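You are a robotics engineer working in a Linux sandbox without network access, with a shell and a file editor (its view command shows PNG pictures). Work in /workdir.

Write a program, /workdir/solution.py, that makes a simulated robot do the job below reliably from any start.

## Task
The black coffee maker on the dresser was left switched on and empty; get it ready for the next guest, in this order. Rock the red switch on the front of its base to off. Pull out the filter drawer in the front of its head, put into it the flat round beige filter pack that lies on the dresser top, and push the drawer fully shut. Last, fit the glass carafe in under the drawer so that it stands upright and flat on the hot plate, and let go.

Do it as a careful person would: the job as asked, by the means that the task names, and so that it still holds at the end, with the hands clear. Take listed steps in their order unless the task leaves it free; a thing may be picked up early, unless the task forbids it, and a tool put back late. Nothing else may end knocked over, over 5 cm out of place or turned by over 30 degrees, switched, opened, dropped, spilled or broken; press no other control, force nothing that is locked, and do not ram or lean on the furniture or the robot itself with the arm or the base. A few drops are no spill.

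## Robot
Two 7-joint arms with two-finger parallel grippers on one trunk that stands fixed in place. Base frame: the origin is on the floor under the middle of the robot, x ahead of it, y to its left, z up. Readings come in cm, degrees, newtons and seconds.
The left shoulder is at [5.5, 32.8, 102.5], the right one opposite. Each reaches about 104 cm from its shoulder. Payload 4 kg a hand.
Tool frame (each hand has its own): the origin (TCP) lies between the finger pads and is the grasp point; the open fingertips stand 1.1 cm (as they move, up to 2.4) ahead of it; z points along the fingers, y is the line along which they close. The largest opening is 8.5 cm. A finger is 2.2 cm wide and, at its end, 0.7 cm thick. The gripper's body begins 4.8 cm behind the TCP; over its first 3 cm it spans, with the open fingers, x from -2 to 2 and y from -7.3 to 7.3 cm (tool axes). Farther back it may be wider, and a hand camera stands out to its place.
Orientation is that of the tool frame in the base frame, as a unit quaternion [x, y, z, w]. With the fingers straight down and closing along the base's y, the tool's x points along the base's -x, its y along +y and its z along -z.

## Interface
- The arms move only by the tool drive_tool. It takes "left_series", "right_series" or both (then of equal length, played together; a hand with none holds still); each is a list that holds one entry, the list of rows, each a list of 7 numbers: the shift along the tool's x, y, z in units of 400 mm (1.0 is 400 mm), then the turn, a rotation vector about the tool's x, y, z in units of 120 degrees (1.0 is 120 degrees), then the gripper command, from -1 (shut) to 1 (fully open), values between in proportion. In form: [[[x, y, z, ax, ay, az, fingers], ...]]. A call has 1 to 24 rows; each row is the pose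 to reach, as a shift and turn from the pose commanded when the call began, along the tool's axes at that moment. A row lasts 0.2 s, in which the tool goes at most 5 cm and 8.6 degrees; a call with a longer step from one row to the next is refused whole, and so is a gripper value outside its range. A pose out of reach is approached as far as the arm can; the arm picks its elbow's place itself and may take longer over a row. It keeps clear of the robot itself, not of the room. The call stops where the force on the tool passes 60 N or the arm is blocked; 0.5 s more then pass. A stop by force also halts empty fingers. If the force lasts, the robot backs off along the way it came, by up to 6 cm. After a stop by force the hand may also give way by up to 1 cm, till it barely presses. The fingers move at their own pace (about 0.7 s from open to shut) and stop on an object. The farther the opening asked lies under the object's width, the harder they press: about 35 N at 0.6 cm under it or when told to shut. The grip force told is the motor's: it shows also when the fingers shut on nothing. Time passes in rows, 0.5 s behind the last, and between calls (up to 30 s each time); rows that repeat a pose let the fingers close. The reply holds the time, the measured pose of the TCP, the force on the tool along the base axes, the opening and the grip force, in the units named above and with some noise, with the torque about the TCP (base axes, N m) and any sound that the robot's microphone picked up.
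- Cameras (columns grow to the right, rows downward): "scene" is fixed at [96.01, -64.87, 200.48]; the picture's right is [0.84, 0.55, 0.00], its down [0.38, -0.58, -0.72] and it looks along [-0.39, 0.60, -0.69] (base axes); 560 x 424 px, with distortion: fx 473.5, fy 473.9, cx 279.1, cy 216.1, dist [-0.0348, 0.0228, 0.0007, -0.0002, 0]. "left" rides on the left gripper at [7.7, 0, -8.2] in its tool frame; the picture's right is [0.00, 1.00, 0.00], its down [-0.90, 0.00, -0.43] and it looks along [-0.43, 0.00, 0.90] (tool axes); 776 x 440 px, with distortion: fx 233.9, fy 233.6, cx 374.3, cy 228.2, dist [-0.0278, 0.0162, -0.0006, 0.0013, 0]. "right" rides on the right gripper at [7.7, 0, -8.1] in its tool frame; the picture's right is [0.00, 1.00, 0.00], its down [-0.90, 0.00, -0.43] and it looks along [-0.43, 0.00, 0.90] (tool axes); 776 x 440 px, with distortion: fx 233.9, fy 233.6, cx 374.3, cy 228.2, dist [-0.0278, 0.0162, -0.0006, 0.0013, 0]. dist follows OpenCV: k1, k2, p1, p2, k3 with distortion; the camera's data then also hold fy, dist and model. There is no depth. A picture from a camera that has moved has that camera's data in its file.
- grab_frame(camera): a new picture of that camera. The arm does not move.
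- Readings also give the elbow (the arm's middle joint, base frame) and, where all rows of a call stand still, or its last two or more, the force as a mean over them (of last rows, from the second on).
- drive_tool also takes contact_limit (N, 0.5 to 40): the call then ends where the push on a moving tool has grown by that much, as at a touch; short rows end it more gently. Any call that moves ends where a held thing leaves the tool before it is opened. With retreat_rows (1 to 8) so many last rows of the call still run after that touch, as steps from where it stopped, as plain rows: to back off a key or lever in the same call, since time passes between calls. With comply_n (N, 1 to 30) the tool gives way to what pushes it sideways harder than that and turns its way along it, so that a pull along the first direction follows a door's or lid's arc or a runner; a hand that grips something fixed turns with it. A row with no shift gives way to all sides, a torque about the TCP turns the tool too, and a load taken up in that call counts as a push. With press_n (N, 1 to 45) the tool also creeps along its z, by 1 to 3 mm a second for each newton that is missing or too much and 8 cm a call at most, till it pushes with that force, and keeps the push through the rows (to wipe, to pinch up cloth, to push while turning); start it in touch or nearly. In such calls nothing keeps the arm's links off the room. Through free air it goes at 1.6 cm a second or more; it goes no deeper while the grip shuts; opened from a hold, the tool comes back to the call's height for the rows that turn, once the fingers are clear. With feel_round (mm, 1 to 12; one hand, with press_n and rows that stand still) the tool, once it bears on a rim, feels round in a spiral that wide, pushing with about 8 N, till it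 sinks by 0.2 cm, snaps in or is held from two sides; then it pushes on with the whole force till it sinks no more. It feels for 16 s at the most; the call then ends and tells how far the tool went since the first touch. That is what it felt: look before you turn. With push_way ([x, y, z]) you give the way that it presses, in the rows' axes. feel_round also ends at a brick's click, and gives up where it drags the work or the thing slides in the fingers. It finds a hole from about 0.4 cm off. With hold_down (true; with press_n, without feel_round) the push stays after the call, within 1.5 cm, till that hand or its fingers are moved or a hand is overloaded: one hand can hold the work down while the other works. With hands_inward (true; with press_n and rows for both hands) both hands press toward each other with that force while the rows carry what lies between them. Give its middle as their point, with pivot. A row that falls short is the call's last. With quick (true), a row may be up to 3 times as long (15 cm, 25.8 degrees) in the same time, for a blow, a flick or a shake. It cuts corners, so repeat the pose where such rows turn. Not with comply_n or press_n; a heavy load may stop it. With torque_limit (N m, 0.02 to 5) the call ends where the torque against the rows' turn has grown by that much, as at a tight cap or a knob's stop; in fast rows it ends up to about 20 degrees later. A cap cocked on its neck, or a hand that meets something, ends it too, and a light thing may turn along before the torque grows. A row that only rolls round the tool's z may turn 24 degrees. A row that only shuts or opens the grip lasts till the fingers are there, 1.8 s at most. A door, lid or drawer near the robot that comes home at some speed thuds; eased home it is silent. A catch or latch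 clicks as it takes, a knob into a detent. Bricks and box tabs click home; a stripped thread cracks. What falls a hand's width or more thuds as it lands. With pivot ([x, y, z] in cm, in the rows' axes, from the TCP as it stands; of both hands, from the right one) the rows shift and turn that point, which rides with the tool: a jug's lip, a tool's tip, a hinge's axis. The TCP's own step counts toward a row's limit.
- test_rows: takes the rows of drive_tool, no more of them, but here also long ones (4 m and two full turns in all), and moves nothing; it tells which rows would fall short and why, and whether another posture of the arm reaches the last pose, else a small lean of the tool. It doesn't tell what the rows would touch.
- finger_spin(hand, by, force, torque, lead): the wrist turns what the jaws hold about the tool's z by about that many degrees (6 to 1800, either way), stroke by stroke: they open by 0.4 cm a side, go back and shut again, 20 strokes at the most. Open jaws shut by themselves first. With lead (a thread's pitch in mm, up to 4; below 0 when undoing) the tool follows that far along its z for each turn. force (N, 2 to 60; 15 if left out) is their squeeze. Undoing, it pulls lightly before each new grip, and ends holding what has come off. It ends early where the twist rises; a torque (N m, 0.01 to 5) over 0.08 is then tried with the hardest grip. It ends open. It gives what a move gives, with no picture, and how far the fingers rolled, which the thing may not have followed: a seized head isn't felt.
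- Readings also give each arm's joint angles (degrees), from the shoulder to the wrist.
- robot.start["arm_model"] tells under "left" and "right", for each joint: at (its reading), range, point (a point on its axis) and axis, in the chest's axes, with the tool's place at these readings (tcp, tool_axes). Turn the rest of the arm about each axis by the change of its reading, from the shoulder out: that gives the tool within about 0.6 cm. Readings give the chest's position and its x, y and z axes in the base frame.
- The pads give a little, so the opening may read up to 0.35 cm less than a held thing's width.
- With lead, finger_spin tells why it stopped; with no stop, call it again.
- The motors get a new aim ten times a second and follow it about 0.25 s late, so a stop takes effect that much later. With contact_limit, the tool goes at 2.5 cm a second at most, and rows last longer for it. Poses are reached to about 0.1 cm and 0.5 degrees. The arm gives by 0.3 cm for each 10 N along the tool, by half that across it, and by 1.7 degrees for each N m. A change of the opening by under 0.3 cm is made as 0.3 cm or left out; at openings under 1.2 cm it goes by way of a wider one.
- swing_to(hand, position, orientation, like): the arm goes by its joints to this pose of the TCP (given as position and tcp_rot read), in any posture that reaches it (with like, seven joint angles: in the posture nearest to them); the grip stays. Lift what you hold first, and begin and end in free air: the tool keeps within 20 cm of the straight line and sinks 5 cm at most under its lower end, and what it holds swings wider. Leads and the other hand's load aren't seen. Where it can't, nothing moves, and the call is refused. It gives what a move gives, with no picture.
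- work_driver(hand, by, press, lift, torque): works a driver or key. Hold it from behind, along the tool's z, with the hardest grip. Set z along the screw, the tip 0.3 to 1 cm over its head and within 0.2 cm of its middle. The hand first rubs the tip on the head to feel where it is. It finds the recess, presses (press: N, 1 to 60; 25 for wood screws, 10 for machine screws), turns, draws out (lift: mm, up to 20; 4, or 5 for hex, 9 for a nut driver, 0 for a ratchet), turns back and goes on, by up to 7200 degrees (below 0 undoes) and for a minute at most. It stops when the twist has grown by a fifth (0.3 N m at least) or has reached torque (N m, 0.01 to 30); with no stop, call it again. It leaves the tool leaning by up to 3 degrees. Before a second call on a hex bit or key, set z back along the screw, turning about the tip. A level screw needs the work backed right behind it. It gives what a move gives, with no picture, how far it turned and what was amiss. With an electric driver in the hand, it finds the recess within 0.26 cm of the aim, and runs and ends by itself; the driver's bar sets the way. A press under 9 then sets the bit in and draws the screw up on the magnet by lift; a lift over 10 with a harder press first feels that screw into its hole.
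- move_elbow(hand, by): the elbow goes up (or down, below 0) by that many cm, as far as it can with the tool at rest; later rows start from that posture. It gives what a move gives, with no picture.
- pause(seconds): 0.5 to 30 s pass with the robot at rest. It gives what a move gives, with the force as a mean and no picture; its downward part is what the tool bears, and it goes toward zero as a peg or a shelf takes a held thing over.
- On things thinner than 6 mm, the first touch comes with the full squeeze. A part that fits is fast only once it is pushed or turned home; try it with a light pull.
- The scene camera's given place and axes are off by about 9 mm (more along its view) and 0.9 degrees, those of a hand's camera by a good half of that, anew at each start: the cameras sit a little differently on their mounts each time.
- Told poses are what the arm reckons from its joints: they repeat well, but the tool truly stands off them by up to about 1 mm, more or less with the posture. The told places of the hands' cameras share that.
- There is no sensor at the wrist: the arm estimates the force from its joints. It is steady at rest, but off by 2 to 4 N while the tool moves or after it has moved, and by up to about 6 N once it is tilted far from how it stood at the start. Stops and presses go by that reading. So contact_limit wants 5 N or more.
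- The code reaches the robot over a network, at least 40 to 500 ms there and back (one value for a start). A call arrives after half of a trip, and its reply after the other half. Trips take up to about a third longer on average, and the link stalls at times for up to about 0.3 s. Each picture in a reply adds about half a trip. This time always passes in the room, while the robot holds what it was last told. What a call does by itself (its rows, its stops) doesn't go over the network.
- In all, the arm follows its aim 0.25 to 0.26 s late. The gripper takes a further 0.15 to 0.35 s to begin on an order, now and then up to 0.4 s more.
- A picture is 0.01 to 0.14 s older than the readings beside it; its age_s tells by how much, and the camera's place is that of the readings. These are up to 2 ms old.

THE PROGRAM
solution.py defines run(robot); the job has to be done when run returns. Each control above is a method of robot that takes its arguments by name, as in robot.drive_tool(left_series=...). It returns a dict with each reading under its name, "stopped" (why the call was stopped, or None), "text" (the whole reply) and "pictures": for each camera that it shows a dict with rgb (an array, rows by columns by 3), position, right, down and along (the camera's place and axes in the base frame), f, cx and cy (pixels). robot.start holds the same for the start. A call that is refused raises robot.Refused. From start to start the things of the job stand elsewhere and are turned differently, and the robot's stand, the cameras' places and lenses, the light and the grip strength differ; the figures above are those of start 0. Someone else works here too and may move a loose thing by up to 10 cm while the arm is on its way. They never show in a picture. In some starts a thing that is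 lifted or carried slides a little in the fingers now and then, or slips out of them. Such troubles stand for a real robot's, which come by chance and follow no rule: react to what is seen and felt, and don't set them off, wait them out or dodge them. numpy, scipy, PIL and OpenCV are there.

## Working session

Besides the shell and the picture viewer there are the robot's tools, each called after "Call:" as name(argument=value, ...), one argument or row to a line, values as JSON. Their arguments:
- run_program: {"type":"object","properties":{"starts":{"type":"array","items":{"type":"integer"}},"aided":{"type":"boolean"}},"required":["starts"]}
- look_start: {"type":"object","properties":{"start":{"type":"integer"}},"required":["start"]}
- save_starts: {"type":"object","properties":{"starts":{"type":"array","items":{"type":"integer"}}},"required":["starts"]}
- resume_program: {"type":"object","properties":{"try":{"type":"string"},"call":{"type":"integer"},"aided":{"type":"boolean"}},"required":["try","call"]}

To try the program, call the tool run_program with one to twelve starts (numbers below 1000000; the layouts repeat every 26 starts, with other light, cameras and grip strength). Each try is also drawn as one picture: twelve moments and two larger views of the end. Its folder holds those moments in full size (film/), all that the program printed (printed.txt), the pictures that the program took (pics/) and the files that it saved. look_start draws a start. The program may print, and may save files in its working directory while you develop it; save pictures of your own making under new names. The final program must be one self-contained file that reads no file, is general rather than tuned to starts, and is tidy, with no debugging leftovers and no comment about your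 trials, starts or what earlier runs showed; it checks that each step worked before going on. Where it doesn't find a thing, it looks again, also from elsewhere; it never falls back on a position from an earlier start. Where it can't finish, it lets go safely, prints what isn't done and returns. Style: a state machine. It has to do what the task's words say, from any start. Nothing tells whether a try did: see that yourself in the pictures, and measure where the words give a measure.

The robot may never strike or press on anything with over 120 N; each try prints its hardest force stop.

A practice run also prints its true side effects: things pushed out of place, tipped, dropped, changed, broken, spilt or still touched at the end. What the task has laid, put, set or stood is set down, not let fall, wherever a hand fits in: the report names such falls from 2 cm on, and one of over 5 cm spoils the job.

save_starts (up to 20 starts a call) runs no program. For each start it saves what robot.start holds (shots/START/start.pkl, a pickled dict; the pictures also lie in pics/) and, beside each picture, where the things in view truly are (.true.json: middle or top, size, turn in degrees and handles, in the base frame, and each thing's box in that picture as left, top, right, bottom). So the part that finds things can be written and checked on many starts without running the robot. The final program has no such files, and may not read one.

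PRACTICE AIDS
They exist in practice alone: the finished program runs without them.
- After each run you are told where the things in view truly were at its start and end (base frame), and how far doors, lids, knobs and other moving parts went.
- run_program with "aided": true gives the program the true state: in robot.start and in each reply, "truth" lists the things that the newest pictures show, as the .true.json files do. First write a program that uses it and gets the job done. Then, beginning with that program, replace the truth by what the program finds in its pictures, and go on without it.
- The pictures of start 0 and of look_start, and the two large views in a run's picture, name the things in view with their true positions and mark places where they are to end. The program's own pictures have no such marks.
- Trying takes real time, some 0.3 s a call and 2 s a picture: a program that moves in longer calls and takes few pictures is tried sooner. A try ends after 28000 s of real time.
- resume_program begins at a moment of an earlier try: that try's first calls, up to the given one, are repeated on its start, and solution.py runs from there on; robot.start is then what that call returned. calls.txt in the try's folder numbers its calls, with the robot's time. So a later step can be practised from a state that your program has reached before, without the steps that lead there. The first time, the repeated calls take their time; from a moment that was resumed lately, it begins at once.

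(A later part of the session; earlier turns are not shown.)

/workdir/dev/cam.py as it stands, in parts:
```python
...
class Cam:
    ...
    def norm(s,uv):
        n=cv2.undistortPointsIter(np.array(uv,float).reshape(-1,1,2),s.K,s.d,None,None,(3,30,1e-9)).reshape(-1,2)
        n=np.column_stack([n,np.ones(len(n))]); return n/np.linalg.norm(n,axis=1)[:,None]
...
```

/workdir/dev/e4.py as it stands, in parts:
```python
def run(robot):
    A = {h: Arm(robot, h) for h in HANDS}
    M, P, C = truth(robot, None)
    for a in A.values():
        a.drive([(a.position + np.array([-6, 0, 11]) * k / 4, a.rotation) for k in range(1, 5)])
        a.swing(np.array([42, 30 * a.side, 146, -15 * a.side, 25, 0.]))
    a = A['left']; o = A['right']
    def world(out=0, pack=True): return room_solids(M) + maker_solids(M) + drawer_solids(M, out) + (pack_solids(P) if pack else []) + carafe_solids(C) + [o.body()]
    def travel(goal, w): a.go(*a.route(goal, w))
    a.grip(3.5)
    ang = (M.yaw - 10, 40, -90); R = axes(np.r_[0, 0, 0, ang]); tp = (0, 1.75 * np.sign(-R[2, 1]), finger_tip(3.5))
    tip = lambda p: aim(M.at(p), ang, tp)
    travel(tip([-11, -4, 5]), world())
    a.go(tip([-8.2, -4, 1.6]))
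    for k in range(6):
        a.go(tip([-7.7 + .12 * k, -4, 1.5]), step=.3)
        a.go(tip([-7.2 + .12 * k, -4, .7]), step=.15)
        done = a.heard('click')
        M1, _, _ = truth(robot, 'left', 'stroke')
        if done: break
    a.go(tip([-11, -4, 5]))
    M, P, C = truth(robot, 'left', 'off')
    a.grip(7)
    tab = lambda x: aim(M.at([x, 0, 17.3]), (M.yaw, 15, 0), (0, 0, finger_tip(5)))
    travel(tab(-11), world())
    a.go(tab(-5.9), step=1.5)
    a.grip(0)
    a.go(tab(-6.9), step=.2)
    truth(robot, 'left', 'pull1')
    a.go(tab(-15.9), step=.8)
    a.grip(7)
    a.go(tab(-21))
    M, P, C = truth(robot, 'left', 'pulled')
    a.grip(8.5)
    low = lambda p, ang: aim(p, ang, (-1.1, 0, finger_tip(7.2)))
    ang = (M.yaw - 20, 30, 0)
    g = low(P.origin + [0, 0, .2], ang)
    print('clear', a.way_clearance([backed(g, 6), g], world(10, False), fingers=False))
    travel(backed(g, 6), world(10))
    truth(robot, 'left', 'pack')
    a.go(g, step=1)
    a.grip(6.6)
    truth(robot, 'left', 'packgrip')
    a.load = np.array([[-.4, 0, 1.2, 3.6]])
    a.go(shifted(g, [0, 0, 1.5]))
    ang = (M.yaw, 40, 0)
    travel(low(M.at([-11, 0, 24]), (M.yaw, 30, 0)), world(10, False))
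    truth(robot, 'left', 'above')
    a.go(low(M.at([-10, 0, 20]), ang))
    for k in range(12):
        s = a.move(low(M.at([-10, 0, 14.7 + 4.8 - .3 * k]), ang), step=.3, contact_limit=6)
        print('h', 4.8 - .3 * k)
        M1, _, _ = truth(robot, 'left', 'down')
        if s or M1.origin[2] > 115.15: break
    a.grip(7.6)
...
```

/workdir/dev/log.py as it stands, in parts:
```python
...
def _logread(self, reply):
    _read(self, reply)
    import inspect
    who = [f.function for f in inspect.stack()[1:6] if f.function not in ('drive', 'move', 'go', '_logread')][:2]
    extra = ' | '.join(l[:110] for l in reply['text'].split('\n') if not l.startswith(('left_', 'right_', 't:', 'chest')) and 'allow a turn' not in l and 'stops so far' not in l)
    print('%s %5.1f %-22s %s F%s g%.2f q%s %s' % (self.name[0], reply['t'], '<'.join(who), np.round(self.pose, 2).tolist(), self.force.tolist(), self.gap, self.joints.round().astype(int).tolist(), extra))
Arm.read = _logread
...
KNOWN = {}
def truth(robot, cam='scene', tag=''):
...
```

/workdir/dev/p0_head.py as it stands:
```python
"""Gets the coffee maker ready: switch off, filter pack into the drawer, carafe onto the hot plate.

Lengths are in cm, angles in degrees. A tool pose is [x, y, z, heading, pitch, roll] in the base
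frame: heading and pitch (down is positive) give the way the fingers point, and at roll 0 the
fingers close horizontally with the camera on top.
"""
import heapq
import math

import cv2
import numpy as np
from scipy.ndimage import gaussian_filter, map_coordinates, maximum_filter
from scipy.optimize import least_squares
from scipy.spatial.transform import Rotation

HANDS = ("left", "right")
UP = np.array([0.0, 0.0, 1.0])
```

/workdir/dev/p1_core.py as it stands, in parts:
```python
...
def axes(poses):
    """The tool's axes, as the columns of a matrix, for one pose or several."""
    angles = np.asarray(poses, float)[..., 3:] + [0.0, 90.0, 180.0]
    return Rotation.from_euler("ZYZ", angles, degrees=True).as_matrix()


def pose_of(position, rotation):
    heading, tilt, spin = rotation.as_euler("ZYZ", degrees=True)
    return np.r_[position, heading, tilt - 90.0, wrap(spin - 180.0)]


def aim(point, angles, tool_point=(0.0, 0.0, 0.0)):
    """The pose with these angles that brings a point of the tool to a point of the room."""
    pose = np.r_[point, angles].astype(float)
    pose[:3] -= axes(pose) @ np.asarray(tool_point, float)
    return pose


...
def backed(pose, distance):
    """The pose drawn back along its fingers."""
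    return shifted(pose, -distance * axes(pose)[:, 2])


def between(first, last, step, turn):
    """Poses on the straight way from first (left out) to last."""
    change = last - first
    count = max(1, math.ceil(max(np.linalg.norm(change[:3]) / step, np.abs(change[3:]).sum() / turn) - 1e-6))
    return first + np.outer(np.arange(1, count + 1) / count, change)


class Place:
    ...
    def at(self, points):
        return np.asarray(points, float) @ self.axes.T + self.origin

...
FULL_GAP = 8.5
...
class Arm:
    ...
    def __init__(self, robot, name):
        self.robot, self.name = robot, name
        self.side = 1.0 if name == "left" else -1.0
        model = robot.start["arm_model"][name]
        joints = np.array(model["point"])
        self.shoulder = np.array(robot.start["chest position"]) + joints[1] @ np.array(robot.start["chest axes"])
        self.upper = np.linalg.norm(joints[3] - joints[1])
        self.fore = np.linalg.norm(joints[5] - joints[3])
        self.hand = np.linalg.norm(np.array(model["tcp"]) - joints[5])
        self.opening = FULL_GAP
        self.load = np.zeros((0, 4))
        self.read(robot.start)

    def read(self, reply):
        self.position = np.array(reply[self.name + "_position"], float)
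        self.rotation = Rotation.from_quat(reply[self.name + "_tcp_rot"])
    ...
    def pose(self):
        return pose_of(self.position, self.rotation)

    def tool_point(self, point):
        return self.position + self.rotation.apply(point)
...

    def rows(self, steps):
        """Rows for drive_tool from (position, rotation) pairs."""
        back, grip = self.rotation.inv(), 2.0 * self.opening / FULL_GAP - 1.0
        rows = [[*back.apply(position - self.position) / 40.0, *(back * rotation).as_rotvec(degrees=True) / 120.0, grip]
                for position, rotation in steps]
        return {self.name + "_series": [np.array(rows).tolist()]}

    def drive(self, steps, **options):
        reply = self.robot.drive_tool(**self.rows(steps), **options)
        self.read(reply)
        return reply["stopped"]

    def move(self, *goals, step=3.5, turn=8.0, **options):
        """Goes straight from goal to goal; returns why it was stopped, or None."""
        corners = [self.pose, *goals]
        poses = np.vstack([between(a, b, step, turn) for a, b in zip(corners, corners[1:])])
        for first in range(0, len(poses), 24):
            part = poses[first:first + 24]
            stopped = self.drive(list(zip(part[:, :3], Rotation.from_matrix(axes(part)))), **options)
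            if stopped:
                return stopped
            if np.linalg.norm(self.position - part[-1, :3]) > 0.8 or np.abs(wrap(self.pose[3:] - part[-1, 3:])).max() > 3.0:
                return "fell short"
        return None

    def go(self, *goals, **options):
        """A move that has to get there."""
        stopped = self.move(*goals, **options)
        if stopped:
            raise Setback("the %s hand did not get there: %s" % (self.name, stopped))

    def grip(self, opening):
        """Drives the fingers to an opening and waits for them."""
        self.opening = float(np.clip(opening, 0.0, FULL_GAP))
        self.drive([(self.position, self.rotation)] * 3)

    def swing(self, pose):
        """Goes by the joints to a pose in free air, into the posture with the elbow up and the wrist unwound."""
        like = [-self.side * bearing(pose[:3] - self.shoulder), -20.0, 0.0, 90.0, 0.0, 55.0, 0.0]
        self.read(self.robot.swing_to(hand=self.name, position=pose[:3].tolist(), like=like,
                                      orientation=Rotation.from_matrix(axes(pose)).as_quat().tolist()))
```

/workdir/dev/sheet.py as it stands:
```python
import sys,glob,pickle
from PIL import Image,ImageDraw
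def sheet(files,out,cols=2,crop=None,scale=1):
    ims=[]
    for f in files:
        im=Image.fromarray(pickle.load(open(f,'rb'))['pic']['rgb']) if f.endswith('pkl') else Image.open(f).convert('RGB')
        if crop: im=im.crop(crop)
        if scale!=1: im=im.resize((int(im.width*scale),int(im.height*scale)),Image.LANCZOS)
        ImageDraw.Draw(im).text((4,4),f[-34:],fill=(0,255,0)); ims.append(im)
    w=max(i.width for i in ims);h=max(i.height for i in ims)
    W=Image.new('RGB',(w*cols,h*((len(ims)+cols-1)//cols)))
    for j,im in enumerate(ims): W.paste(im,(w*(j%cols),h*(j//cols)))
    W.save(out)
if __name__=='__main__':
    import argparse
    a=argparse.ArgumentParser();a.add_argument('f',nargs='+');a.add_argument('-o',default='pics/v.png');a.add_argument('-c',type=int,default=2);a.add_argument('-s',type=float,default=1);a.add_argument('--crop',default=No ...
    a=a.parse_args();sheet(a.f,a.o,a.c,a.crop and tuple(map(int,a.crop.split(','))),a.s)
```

View /workdir/pics/v.png

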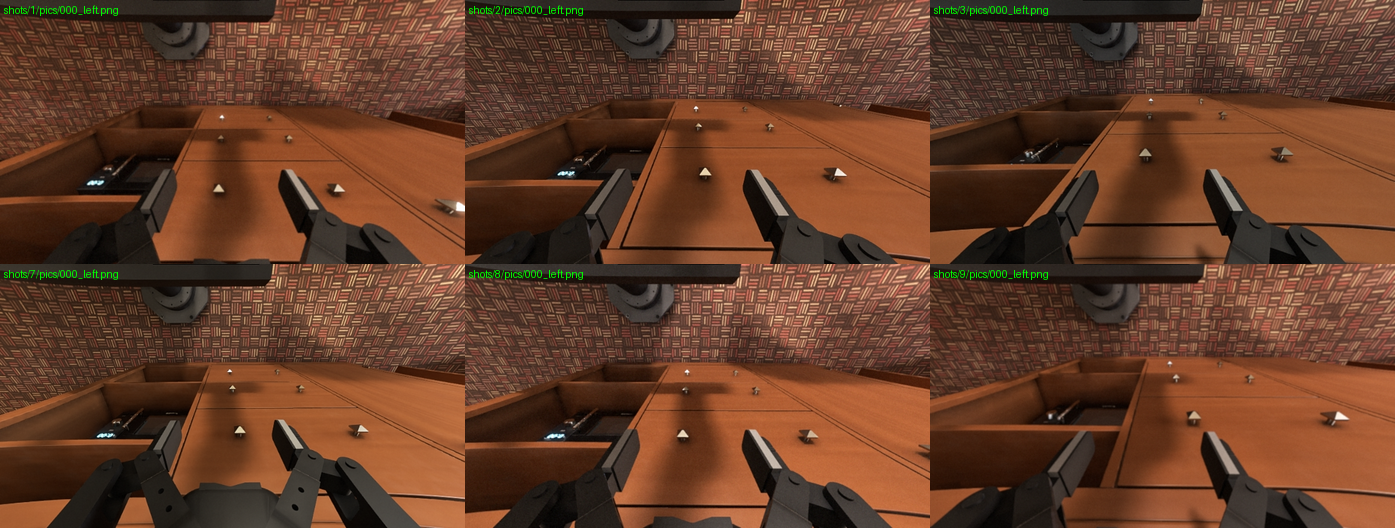

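```bash
cd /workdir; python3 - <<'E'
s=open('dev/p1_core.py').read()
s=s.replace('''        self.read(robot.start)

''','''        self.read(robot.start)
        self.told = self.position, self.rotation

''')
s=s.replace('''        return pose_of(self.position, self.rotation)

''','''        """The pose that the arm is told to hold."""
        return pose_of(*self.told)

''')
a=s.index('    def rows(self, steps):'); b=s.index('    def go(self')
s=s[:a]+'''    def drive(self, steps, **options):
        """One call of drive_tool through (position, rotation) pairs; returns why it ended early, or None."""
        origin, back, grip = self.told[0], self.told[1].inv(), 2.0 * self.opening / FULL_GAP - 1.0
        rows = [[*back.apply(position - origin) / 40.0, *(back * rotation).as_rotvec(degrees=True) / 120.0, grip]
                for position, rotation in steps]
        reply = self.robot.drive_tool(**{self.name + "_series": [np.array(rows).tolist()]}, **options)
        self.read(reply)
        stopped = reply["stopped"] or ("out of reach" if "out of reach" in reply["text"] else None)
        if not stopped and np.linalg.norm(self.position - steps[-1][0]) > 1.0:
            stopped = "held back"
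        self.told = (self.position, self.rotation) if stopped else steps[-1]
        return stopped

    def move(self, *goals, step=3.5, turn=8.0, **options):
        """Goes straight from goal to goal; returns why it was stopped, or None."""
        corners = [self.pose, *goals]
        poses = np.vstack([between(a, b, step, turn) for a, b in zip(corners, corners[1:])])
        for first in range(0, len(poses), 24):
            part = poses[first:first + 24]
            stopped = self.drive(list(zip(part[:, :3], Rotation.from_matrix(axes(part)))), **options)
            if stopped:
                return stopped
        return None

'''+s[b:]
s=s.replace("self.drive([(self.position, self.rotation)] * 3)","self.drive([self.told] * 3)")
s=s.replace('''        self.read(self.robot.swing_to(hand=self.name, position=pose[:3].tolist(), like=like,
                                      orientation=Rotation.from_matrix(axes(pose)).as_quat().tolist()))
''','''        rotation = Rotation.from_matrix(axes(pose))
        self.read(self.robot.swing_to(hand=self.name, position=pose[:3].tolist(), like=like,
                                      orientation=rotation.as_quat().tolist()))
        self.told = self.position, self.rotation
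''')
open('dev/p1_core.py','w').write(s)
s=open('dev/log.py').read()
s=s.replace("np.round(self.pose, 2)","np.round(pose_of(self.position, self.rotation), 2)")
open('dev/log.py','w').write(s)
s=open('dev/e4.py').read()
a=s.index("    a.grip(3.5)"); b=s.index("    M, P, C = truth(robot, 'left', 'off')")
s=s[:a]+'''    a.grip(0)
    ang = (M.yaw - 10, 30, 0)
    tip = lambda p: aim(M.at(p), ang, (-1.1, 0, 2.4))
    travel(tip([-11, -4, 5]), world())
    a.go(tip([-6.65, -4, 3]))
    truth(robot, 'left', 'over')
    print('expect', tip([-6.65, -4, 2.03])[:3])
    for k in range(8):
        a.go(tip([-6.65 - .08 * k, -4, 2.1 - .1 * k]), step=.3)
        truth(robot, 'left', 'stroke')
        if KNOWN['coffee maker switch']['now'] < -11: break
    a.go(tip([-8, -4, 2]), tip([-11, -4, 5]))
'''+s[b:]
s=s.replace('''    truth(robot, 'left', 'pack')
''','''    M, P, C = truth(robot, 'left', 'pack')
    g = low(P.origin + [0, 0, .2], ang)
    a.go(backed(g, 6))
''')
s=s.replace("    travel(low(M.at([-11, 0, 24]), (M.yaw, 30, 0)), world(10, False))","    travel(low(M.at([-12, 0, 24.5]), (M.yaw, 25, 0)), world(10, False))")
open('dev/e4.py','w').write(s)
E
cat dev/p0_head.py dev/p1_core.py dev/p2_shapes.py dev/log.py dev/e4.py > solution.py
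```

```text
(no output)
```

Call:
run_program(
  starts=[7],
  aided=true,
)

```text
start 7: the program ran to its end; ended at 93 s after 59 calls; force stops 0; side effects: regular coffee filter pack was let fall 4 cm into its place; picture: runs/009_start7/film.png
truly, at the start (base frame, cm): coffee maker switch middle [71.2, 2.5, 116.3], turned to 12.0 degrees (shut -12.0, open 12.0); coffee maker filter drawer middle [77.1, 6.5, 131.1], slid to 0.0 (shut 0.0, open 10.0); regular coffee filter pack middle [59.4, 17.0, 115.7], turned 16.0 degrees; coffee carafe middle [63.2, -16.3, 119.9], turned -105.0 degrees; coffee maker hot plate top [77.8, 6.5, 117.5], turned -90.0 degrees; top dresser drawer middle [67.3, 51.3, 90.7], slid to 0.0 (shut 0.0, open 35.2); television power key middle [76.4, 24.6, 126.0], slid to -0.0 (shut 0.0, open 0.2); television channel up key middle [76.4, 24.6, 129.0], slid to -0.0 (shut 0.0, open 0.2); television channel down key middle [76.4, 24.6, 132.0], slid to -0.0 (shut 0.0, open 0.2)
truly, at the end (base frame, cm): coffee maker switch middle [71.0, 2.5, 116.2], turned to -12.0 degrees (shut -12.0, open 12.0); coffee maker filter drawer middle [67.1, 6.5, 131.1], slid to 9.85 (shut 0.0, open 10.0); regular coffee filter pack middle [67.4, 6.3, 130.4], turned 37.0 degrees; brewer basket top [67.8, 6.5, 129.7], turned -90.0 degrees; coffee carafe middle [63.2, -16.3, 119.9], turned -105.0 degrees; coffee maker hot plate top [77.7, 6.5, 117.5], turned -90.0 degrees; television volume down key middle [76.4, 24.6, 138.0], slid to -0.0 (shut 0.0, open 0.2); television volume up key middle [76.4, 24.6, 135.0], slid to -0.0 (shut 0.0, open 0.2); television channel down key middle [76.4, 24.6, 132.0], slid to -0.0 (shut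 0.0, open 0.2); coffee maker middle [81.9, 6.5, 125.8], turned -90.0 degrees; television channel up key middle [76.4, 24.6, 129.0], slid to -0.0 (shut 0.0, open 0.2); television power key middle [76.4, 24.6, 126.0], slid to -0.0 (shut 0.0, open 0.2); coffee maker water tank middle [88.5, 6.4, 125.2], turned -90.0 degrees
truly, parts that move: coffee maker switch turns from -12 (shut) to 12 (open) degrees: 12 at the start, -12 to 12 on the way, -12 at the end; coffee maker filter drawer slides from 0 (shut) to 100 (open) mm: 0 at the start, 0 to 98.5 on the way, 98.5 at the end; top dresser drawer slides from 0 (shut) to 352 (open) mm: 0 at the start, 0 to 0 on the way, 0 at the end; television power key slides from 0 (shut) to 2 (open) mm: -0 at the start, -0 to -0 on the way, -0 at the end; television channel up key slides from 0 (shut) to 2 (open) mm: -0 at the start, -0 to -0 on the way, -0 at the end; television channel down key slides from 0 (shut) to 2 (open) mm: -0 at the start, -0 to -0 on the way, -0 at the end; television volume down key slides from 0 (shut) to 2 (open) mm: -0 at the start, -0 to -0 on the way, -0 at the end; television volume up key slides from 0 (shut) to 2 (open) mm: -0 at the start, -0 to -0 on the way, -0 at the end
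 -24.71   0.  ] -105.0 0
l  75.7 run<<module>           [67.13, 6.32, 137.01, -0.27, 39.94, -0.27] F[-1.5, -0.1, -1.8] g7.05 q[40, 27, 15, 30, 16, 78, -27] 
l  76.9 run<<module>           [67.15, 6.31, 136.5, -0.27, 39.84, -0.27] F[-1.6, 0.6, -1.8] g7.05 q[41, 27, 15, 32, 16, 77, -27] 
h 4.8
TRUTH down maker [ 77.7   6.4 115. ] 0.0 0 sw -12.0 dr 9.78 pack [-10.1  -0.1  19.4] 10 car [-15.04 -24.71   0.  ] -105.0 0
l  79.1 run<<module>           [67.29, 6.25, 136.18, -0.27, 39.94, -0.27] F[-1.4, 0.3, -2.0] g7.05 q[41, 27, 15, 33, 16, 76, -27] 
h 4.5
TRUTH down maker [ 77.7   6.4 115. ] 0.0 0 sw -12.0 dr 9.78 pack [-10.   -0.2  19. ] 10 car [-15.04 -24.71   0.  ] -105.0 0
l  80.6 run<<module>           [67.21, 6.23, 135.86, -0.27, 39.84, -0.27] F[-2.0, -0.1, -1.4] g7.05 q[41, 26, 15, 35, 17, 75, -28] 
h 4.2
TRUTH down maker [ 77.7   6.4 115. ] 0.0 0 sw -12.0 dr 9.78 pack [-10.   -0.1  18.7] 10 car [-15.04 -24.71   0.  ] -105.0 0
l  82.1 run<<module>           [67.21, 6.27, 135.68, -0.48, 39.69, -0.6] F[-2.0, -0.3, 0.8] g7.05 q[41, 26, 15, 36, 17, 74, -28] 
h 3.9
TRUTH down maker [ 77.7   6.4 115. ] 0.0 0 sw -12.0 dr 9.77 pack [-10.   -0.1  18.5] 10 car [-15.04 -24.71   0.  ] -105.0 0
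l  83.6 run<<module>           [67.2, 6.28, 135.65, -0.61, 39.43, -1.0] F[-0.7, -0.8, 3.2] g7.05 q[42, 25, 15, 37, 17, 74, -29] 
h 3.5999999999999996
TRUTH down maker [ 77.7   6.4 115. ] 0.0 0 sw -12.0 dr 9.78 pack [-10.   -0.1  18.5] 10 car [-15.04 -24.71   0.  ] -105.0 0
l  85.1 run<<module>           [67.18, 6.28, 135.64, -0.69, 39.17, -1.45] F[0.5, -1.7, 6.0] g7.05 q[42, 25, 15, 38, 17, 73, -29] 
h 3.3
TRUTH down maker [ 77.7   6.4 115. ] 0.0 0 sw -12.0 dr 9.78 pack [-10.   -0.1  18.5] 9 car [-15.04 -24.71   0.  ] -105.0 0
l  86.7 run<<module>           [67.14, 6.29, 135.62, -0.88, 38.91, -1.77] F[0.6, -1.8, 8.2] g7.05 q[42, 24, 15, 39, 17, 72, -30] 
h 3.0
TRUTH down maker [ 77.7   6.4 115. ] 0.0 0 sw -12.0 dr 9.82 pack [-10.1  -0.1  18.4] 9 car [-15.04 -24.71   0.  ] -105.0 0
l  90.5 grip<run               [67.07, 6.39, 135.66, -0.46, 39.84, -0.08] F[-2.0, -0.1, -1.1] g7.60 q[41, 25, 15, 36, 17, 74, -28] 
TRUTH rel maker [ 77.7   6.5 115. ] 0.0 0 sw -12.0 dr 9.85 pack [-10.3  -0.2  14.7] 0 car [-15.04 -24.81   0.  ] -105.0 0
l  92.2 run<<module>           [62.55, 6.33, 138.54, -0.46, 39.69, -0.08] F[-2.0, -0.4, -2.1] g7.60 q[46, 22, 16, 37, 20, 79, -29] 
TRUTH out maker [ 77.7   6.5 115. ] 0.0 0 sw -12.0 dr 9.85 pack [-10.3  -0.2  14.7] 0 car [-15.04 -24.81   0.  ] -105.0 0
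```

```bash
cd /workdir; sed -n 10,56p runs/009_start7/printed.txt | sed 's/ q\[[^]]*\]//; s/ car .*//; s/run<<module>  *//'| cut -c1-140; python3 dev/sheet.py runs/009_start7/snap_*_{packgrip,rel}.pkl $(ls runs/009_start7/snap_*_down.pkl | tail -1) runs/009_start7/snap_*_over.pkl --crop 180,100,600,440 -s 1.5
```

```text
l  30.2 [69.65, 2.5, 120.34, -10.13, 29.85, -0.18] F[-1.9, 0.2, -3.1] g0.00 
TRUTH over maker [ 77.8   6.5 115. ] 0.0 0 sw 12.0 dr 0.0 pack [-18.4  10.5   0. ] 0
expect [ 69.64475979   2.76541446 119.18262794]
l  32.0 [69.66, 2.53, 119.41, -10.19, 29.86, -0.11] F[-2.3, 0.7, -1.5] g0.00 
TRUTH stroke maker [ 77.8   6.5 115. ] 0.0 0 sw 12.0 dr 0.0 pack [-18.4  10.5   0. ] 0
l  33.5 [69.57, 2.47, 119.37, -10.13, 29.85, -0.18] F[-2.5, 0.3, -1.3] g0.00 
TRUTH stroke maker [ 77.8   6.5 115. ] 0.0 0 sw 11.7 dr 0.0 pack [-18.4  10.5   0. ] 0
l  35.1 [69.47, 2.52, 119.35, -10.12, 29.76, -0.17] F[-0.8, 0.7, 0.9] g0.00 
TRUTH stroke maker [ 77.8   6.5 115. ] 0.0 0 sw 11.6 dr 0.0 pack [-18.4  10.5   0. ] 0
l  36.6 [69.45, 2.52, 119.33, -10.12, 29.7, -0.16] F[-0.1, 1.3, 2.7] g0.00 
TRUTH stroke maker [ 77.8   6.5 115. ] 0.0 0 sw 10.9 dr 0.0 pack [-18.4  10.5   0. ] 0
l  38.1 [69.27, 2.55, 119.23, -10.18, 29.76, -0.1] F[-3.0, 1.8, 2.1] g0.00 
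TRUTH stroke maker [ 77.8   6.5 115. ] 0.0 0 sw -12.0 dr 0.0 pack [-18.4  10.5   0. ] 0
l  39.9 [65.21, 2.55, 122.26, -10.2, 30.02, -0.13] F[-1.2, -0.4, -1.3] g0.00 
TRUTH off maker [ 77.8   6.5 115. ] 0.0 0 sw -12.0 dr 0.0 pack [-18.4  10.5   0. ] 0
l  42.4 grip<run               [65.23, 2.59, 122.37, -10.31, 29.85, -0.23] F[-1.2, -0.8, -1.3] g7.05 
l  44.0 travel<run             [64.76, 6.4, 132.98, -0.28, 15.2, -0.28] F[-2.2, 0.9, -1.2] g7.05 
l  45.6 [69.89, 6.37, 133.01, -0.21, 15.2, -0.36] F[-1.7, 0.8, -1.6] g7.05 
l  47.6 grip<run               [69.82, 6.39, 133.04, -0.21, 15.2, -0.36] F[-1.0, 0.9, -1.6] g5.00 
l  49.5 [69.01, 6.39, 133.04, -0.21, 14.95, -0.35] F[2.2, -0.4, -0.3] g5.00 
TRUTH pull1 maker [ 77.7   6.4 115. ] 0.0 0 sw -12.0 dr 0.82 pack [-18.3  10.6   0. ] 0
l  53.1 [59.97, 6.41, 133.04, -0.38, 14.95, -0.38] F[2.0, 0.3, -0.5] g5.00 
l  55.1 grip<run               [59.85, 6.36, 133.04, -0.38, 14.95, -0.38] F[-1.2, 0.6, -1.2] g7.05 
l  57.1 [54.79, 6.43, 132.91, -0.21, 14.95, -0.35] F[-2.9, -0.3, -1.3] g7.05 
TRUTH pulled maker [ 77.7   6.4 115. ] 0.0 0 sw -12.0 dr 9.78 pack [-18.3  10.6   0. ] 0
l  59.4 grip<run               [54.8, 6.44, 132.9, -0.38, 14.95, -0.38] F[-2.9, -0.4, -1.1] g8.53 
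clear 1.3472659413927857
l  62.0 travel<run             [53.86, 18.84, 119.94, -20.4, 29.84, -0.3] F[-2.3, 0.7, -1.2] g8.53 
TRUTH pack maker [ 77.7   6.4 115. ] 0.0 0 sw -12.0 dr 9.78 pack [-18.3  10.6   0. ] 0
l  63.5 [53.87, 18.85, 119.95, -20.22, 29.85, -0.25] F[-2.2, 0.8, -1.2] g8.53 
l  65.7 [58.79, 17.06, 117.02, -20.22, 29.85, -0.25] F[-2.0, 0.4, -2.4] g8.53 
l  68.0 grip<run               [58.78, 17.07, 117.04, -20.31, 29.74, -0.34] F[-2.6, 0.5, 0.6] g7.05 
TRUTH packgrip maker [ 77.7   6.4 115. ] 0.0 0 sw -12.0 dr 9.78 pack [-18.3  10.5   0. ] 0
l  69.5 [58.71, 17.09, 118.44, -20.22, 29.85, -0.25] F[-2.4, 0.3, -2.3] g7.05 
l  73.7 travel<run             [64.67, 6.27, 141.32, -0.43, 25.0, -0.43] F[-1.8, 0.4, -1.3] g7.05 
TRUTH above maker [ 77.7   6.4 115. ] 0.0 0 sw -12.0 dr 9.78 pack [-12.2  -0.1  24.3] 5
l  75.7 [67.13, 6.32, 137.01, -0.27, 39.94, -0.27] F[-1.5, -0.1, -1.8] g7.05 
l  76.9 [67.15, 6.31, 136.5, -0.27, 39.84, -0.27] F[-1.6, 0.6, -1.8] g7.05 
h 4.8
TRUTH down maker [ 77.7   6.4 115. ] 0.0 0 sw -12.0 dr 9.78 pack [-10.1  -0.1  19.4] 10
l  79.1 [67.29, 6.25, 136.18, -0.27, 39.94, -0.27] F[-1.4, 0.3, -2.0] g7.05 
h 4.5
TRUTH down maker [ 77.7   6.4 115. ] 0.0 0 sw -12.0 dr 9.78 pack [-10.   -0.2  19. ] 10
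l  80.6 [67.21, 6.23, 135.86, -0.27, 39.84, -0.27] F[-2.0, -0.1, -1.4] g7.05 
h 4.2
TRUTH down maker [ 77.7   6.4 115. ] 0.0 0 sw -12.0 dr 9.78 pack [-10.   -0.1  18.7] 10
l  82.1 [67.21, 6.27, 135.68, -0.48, 39.69, -0.6] F[-2.0, -0.3, 0.8] g7.05 
```

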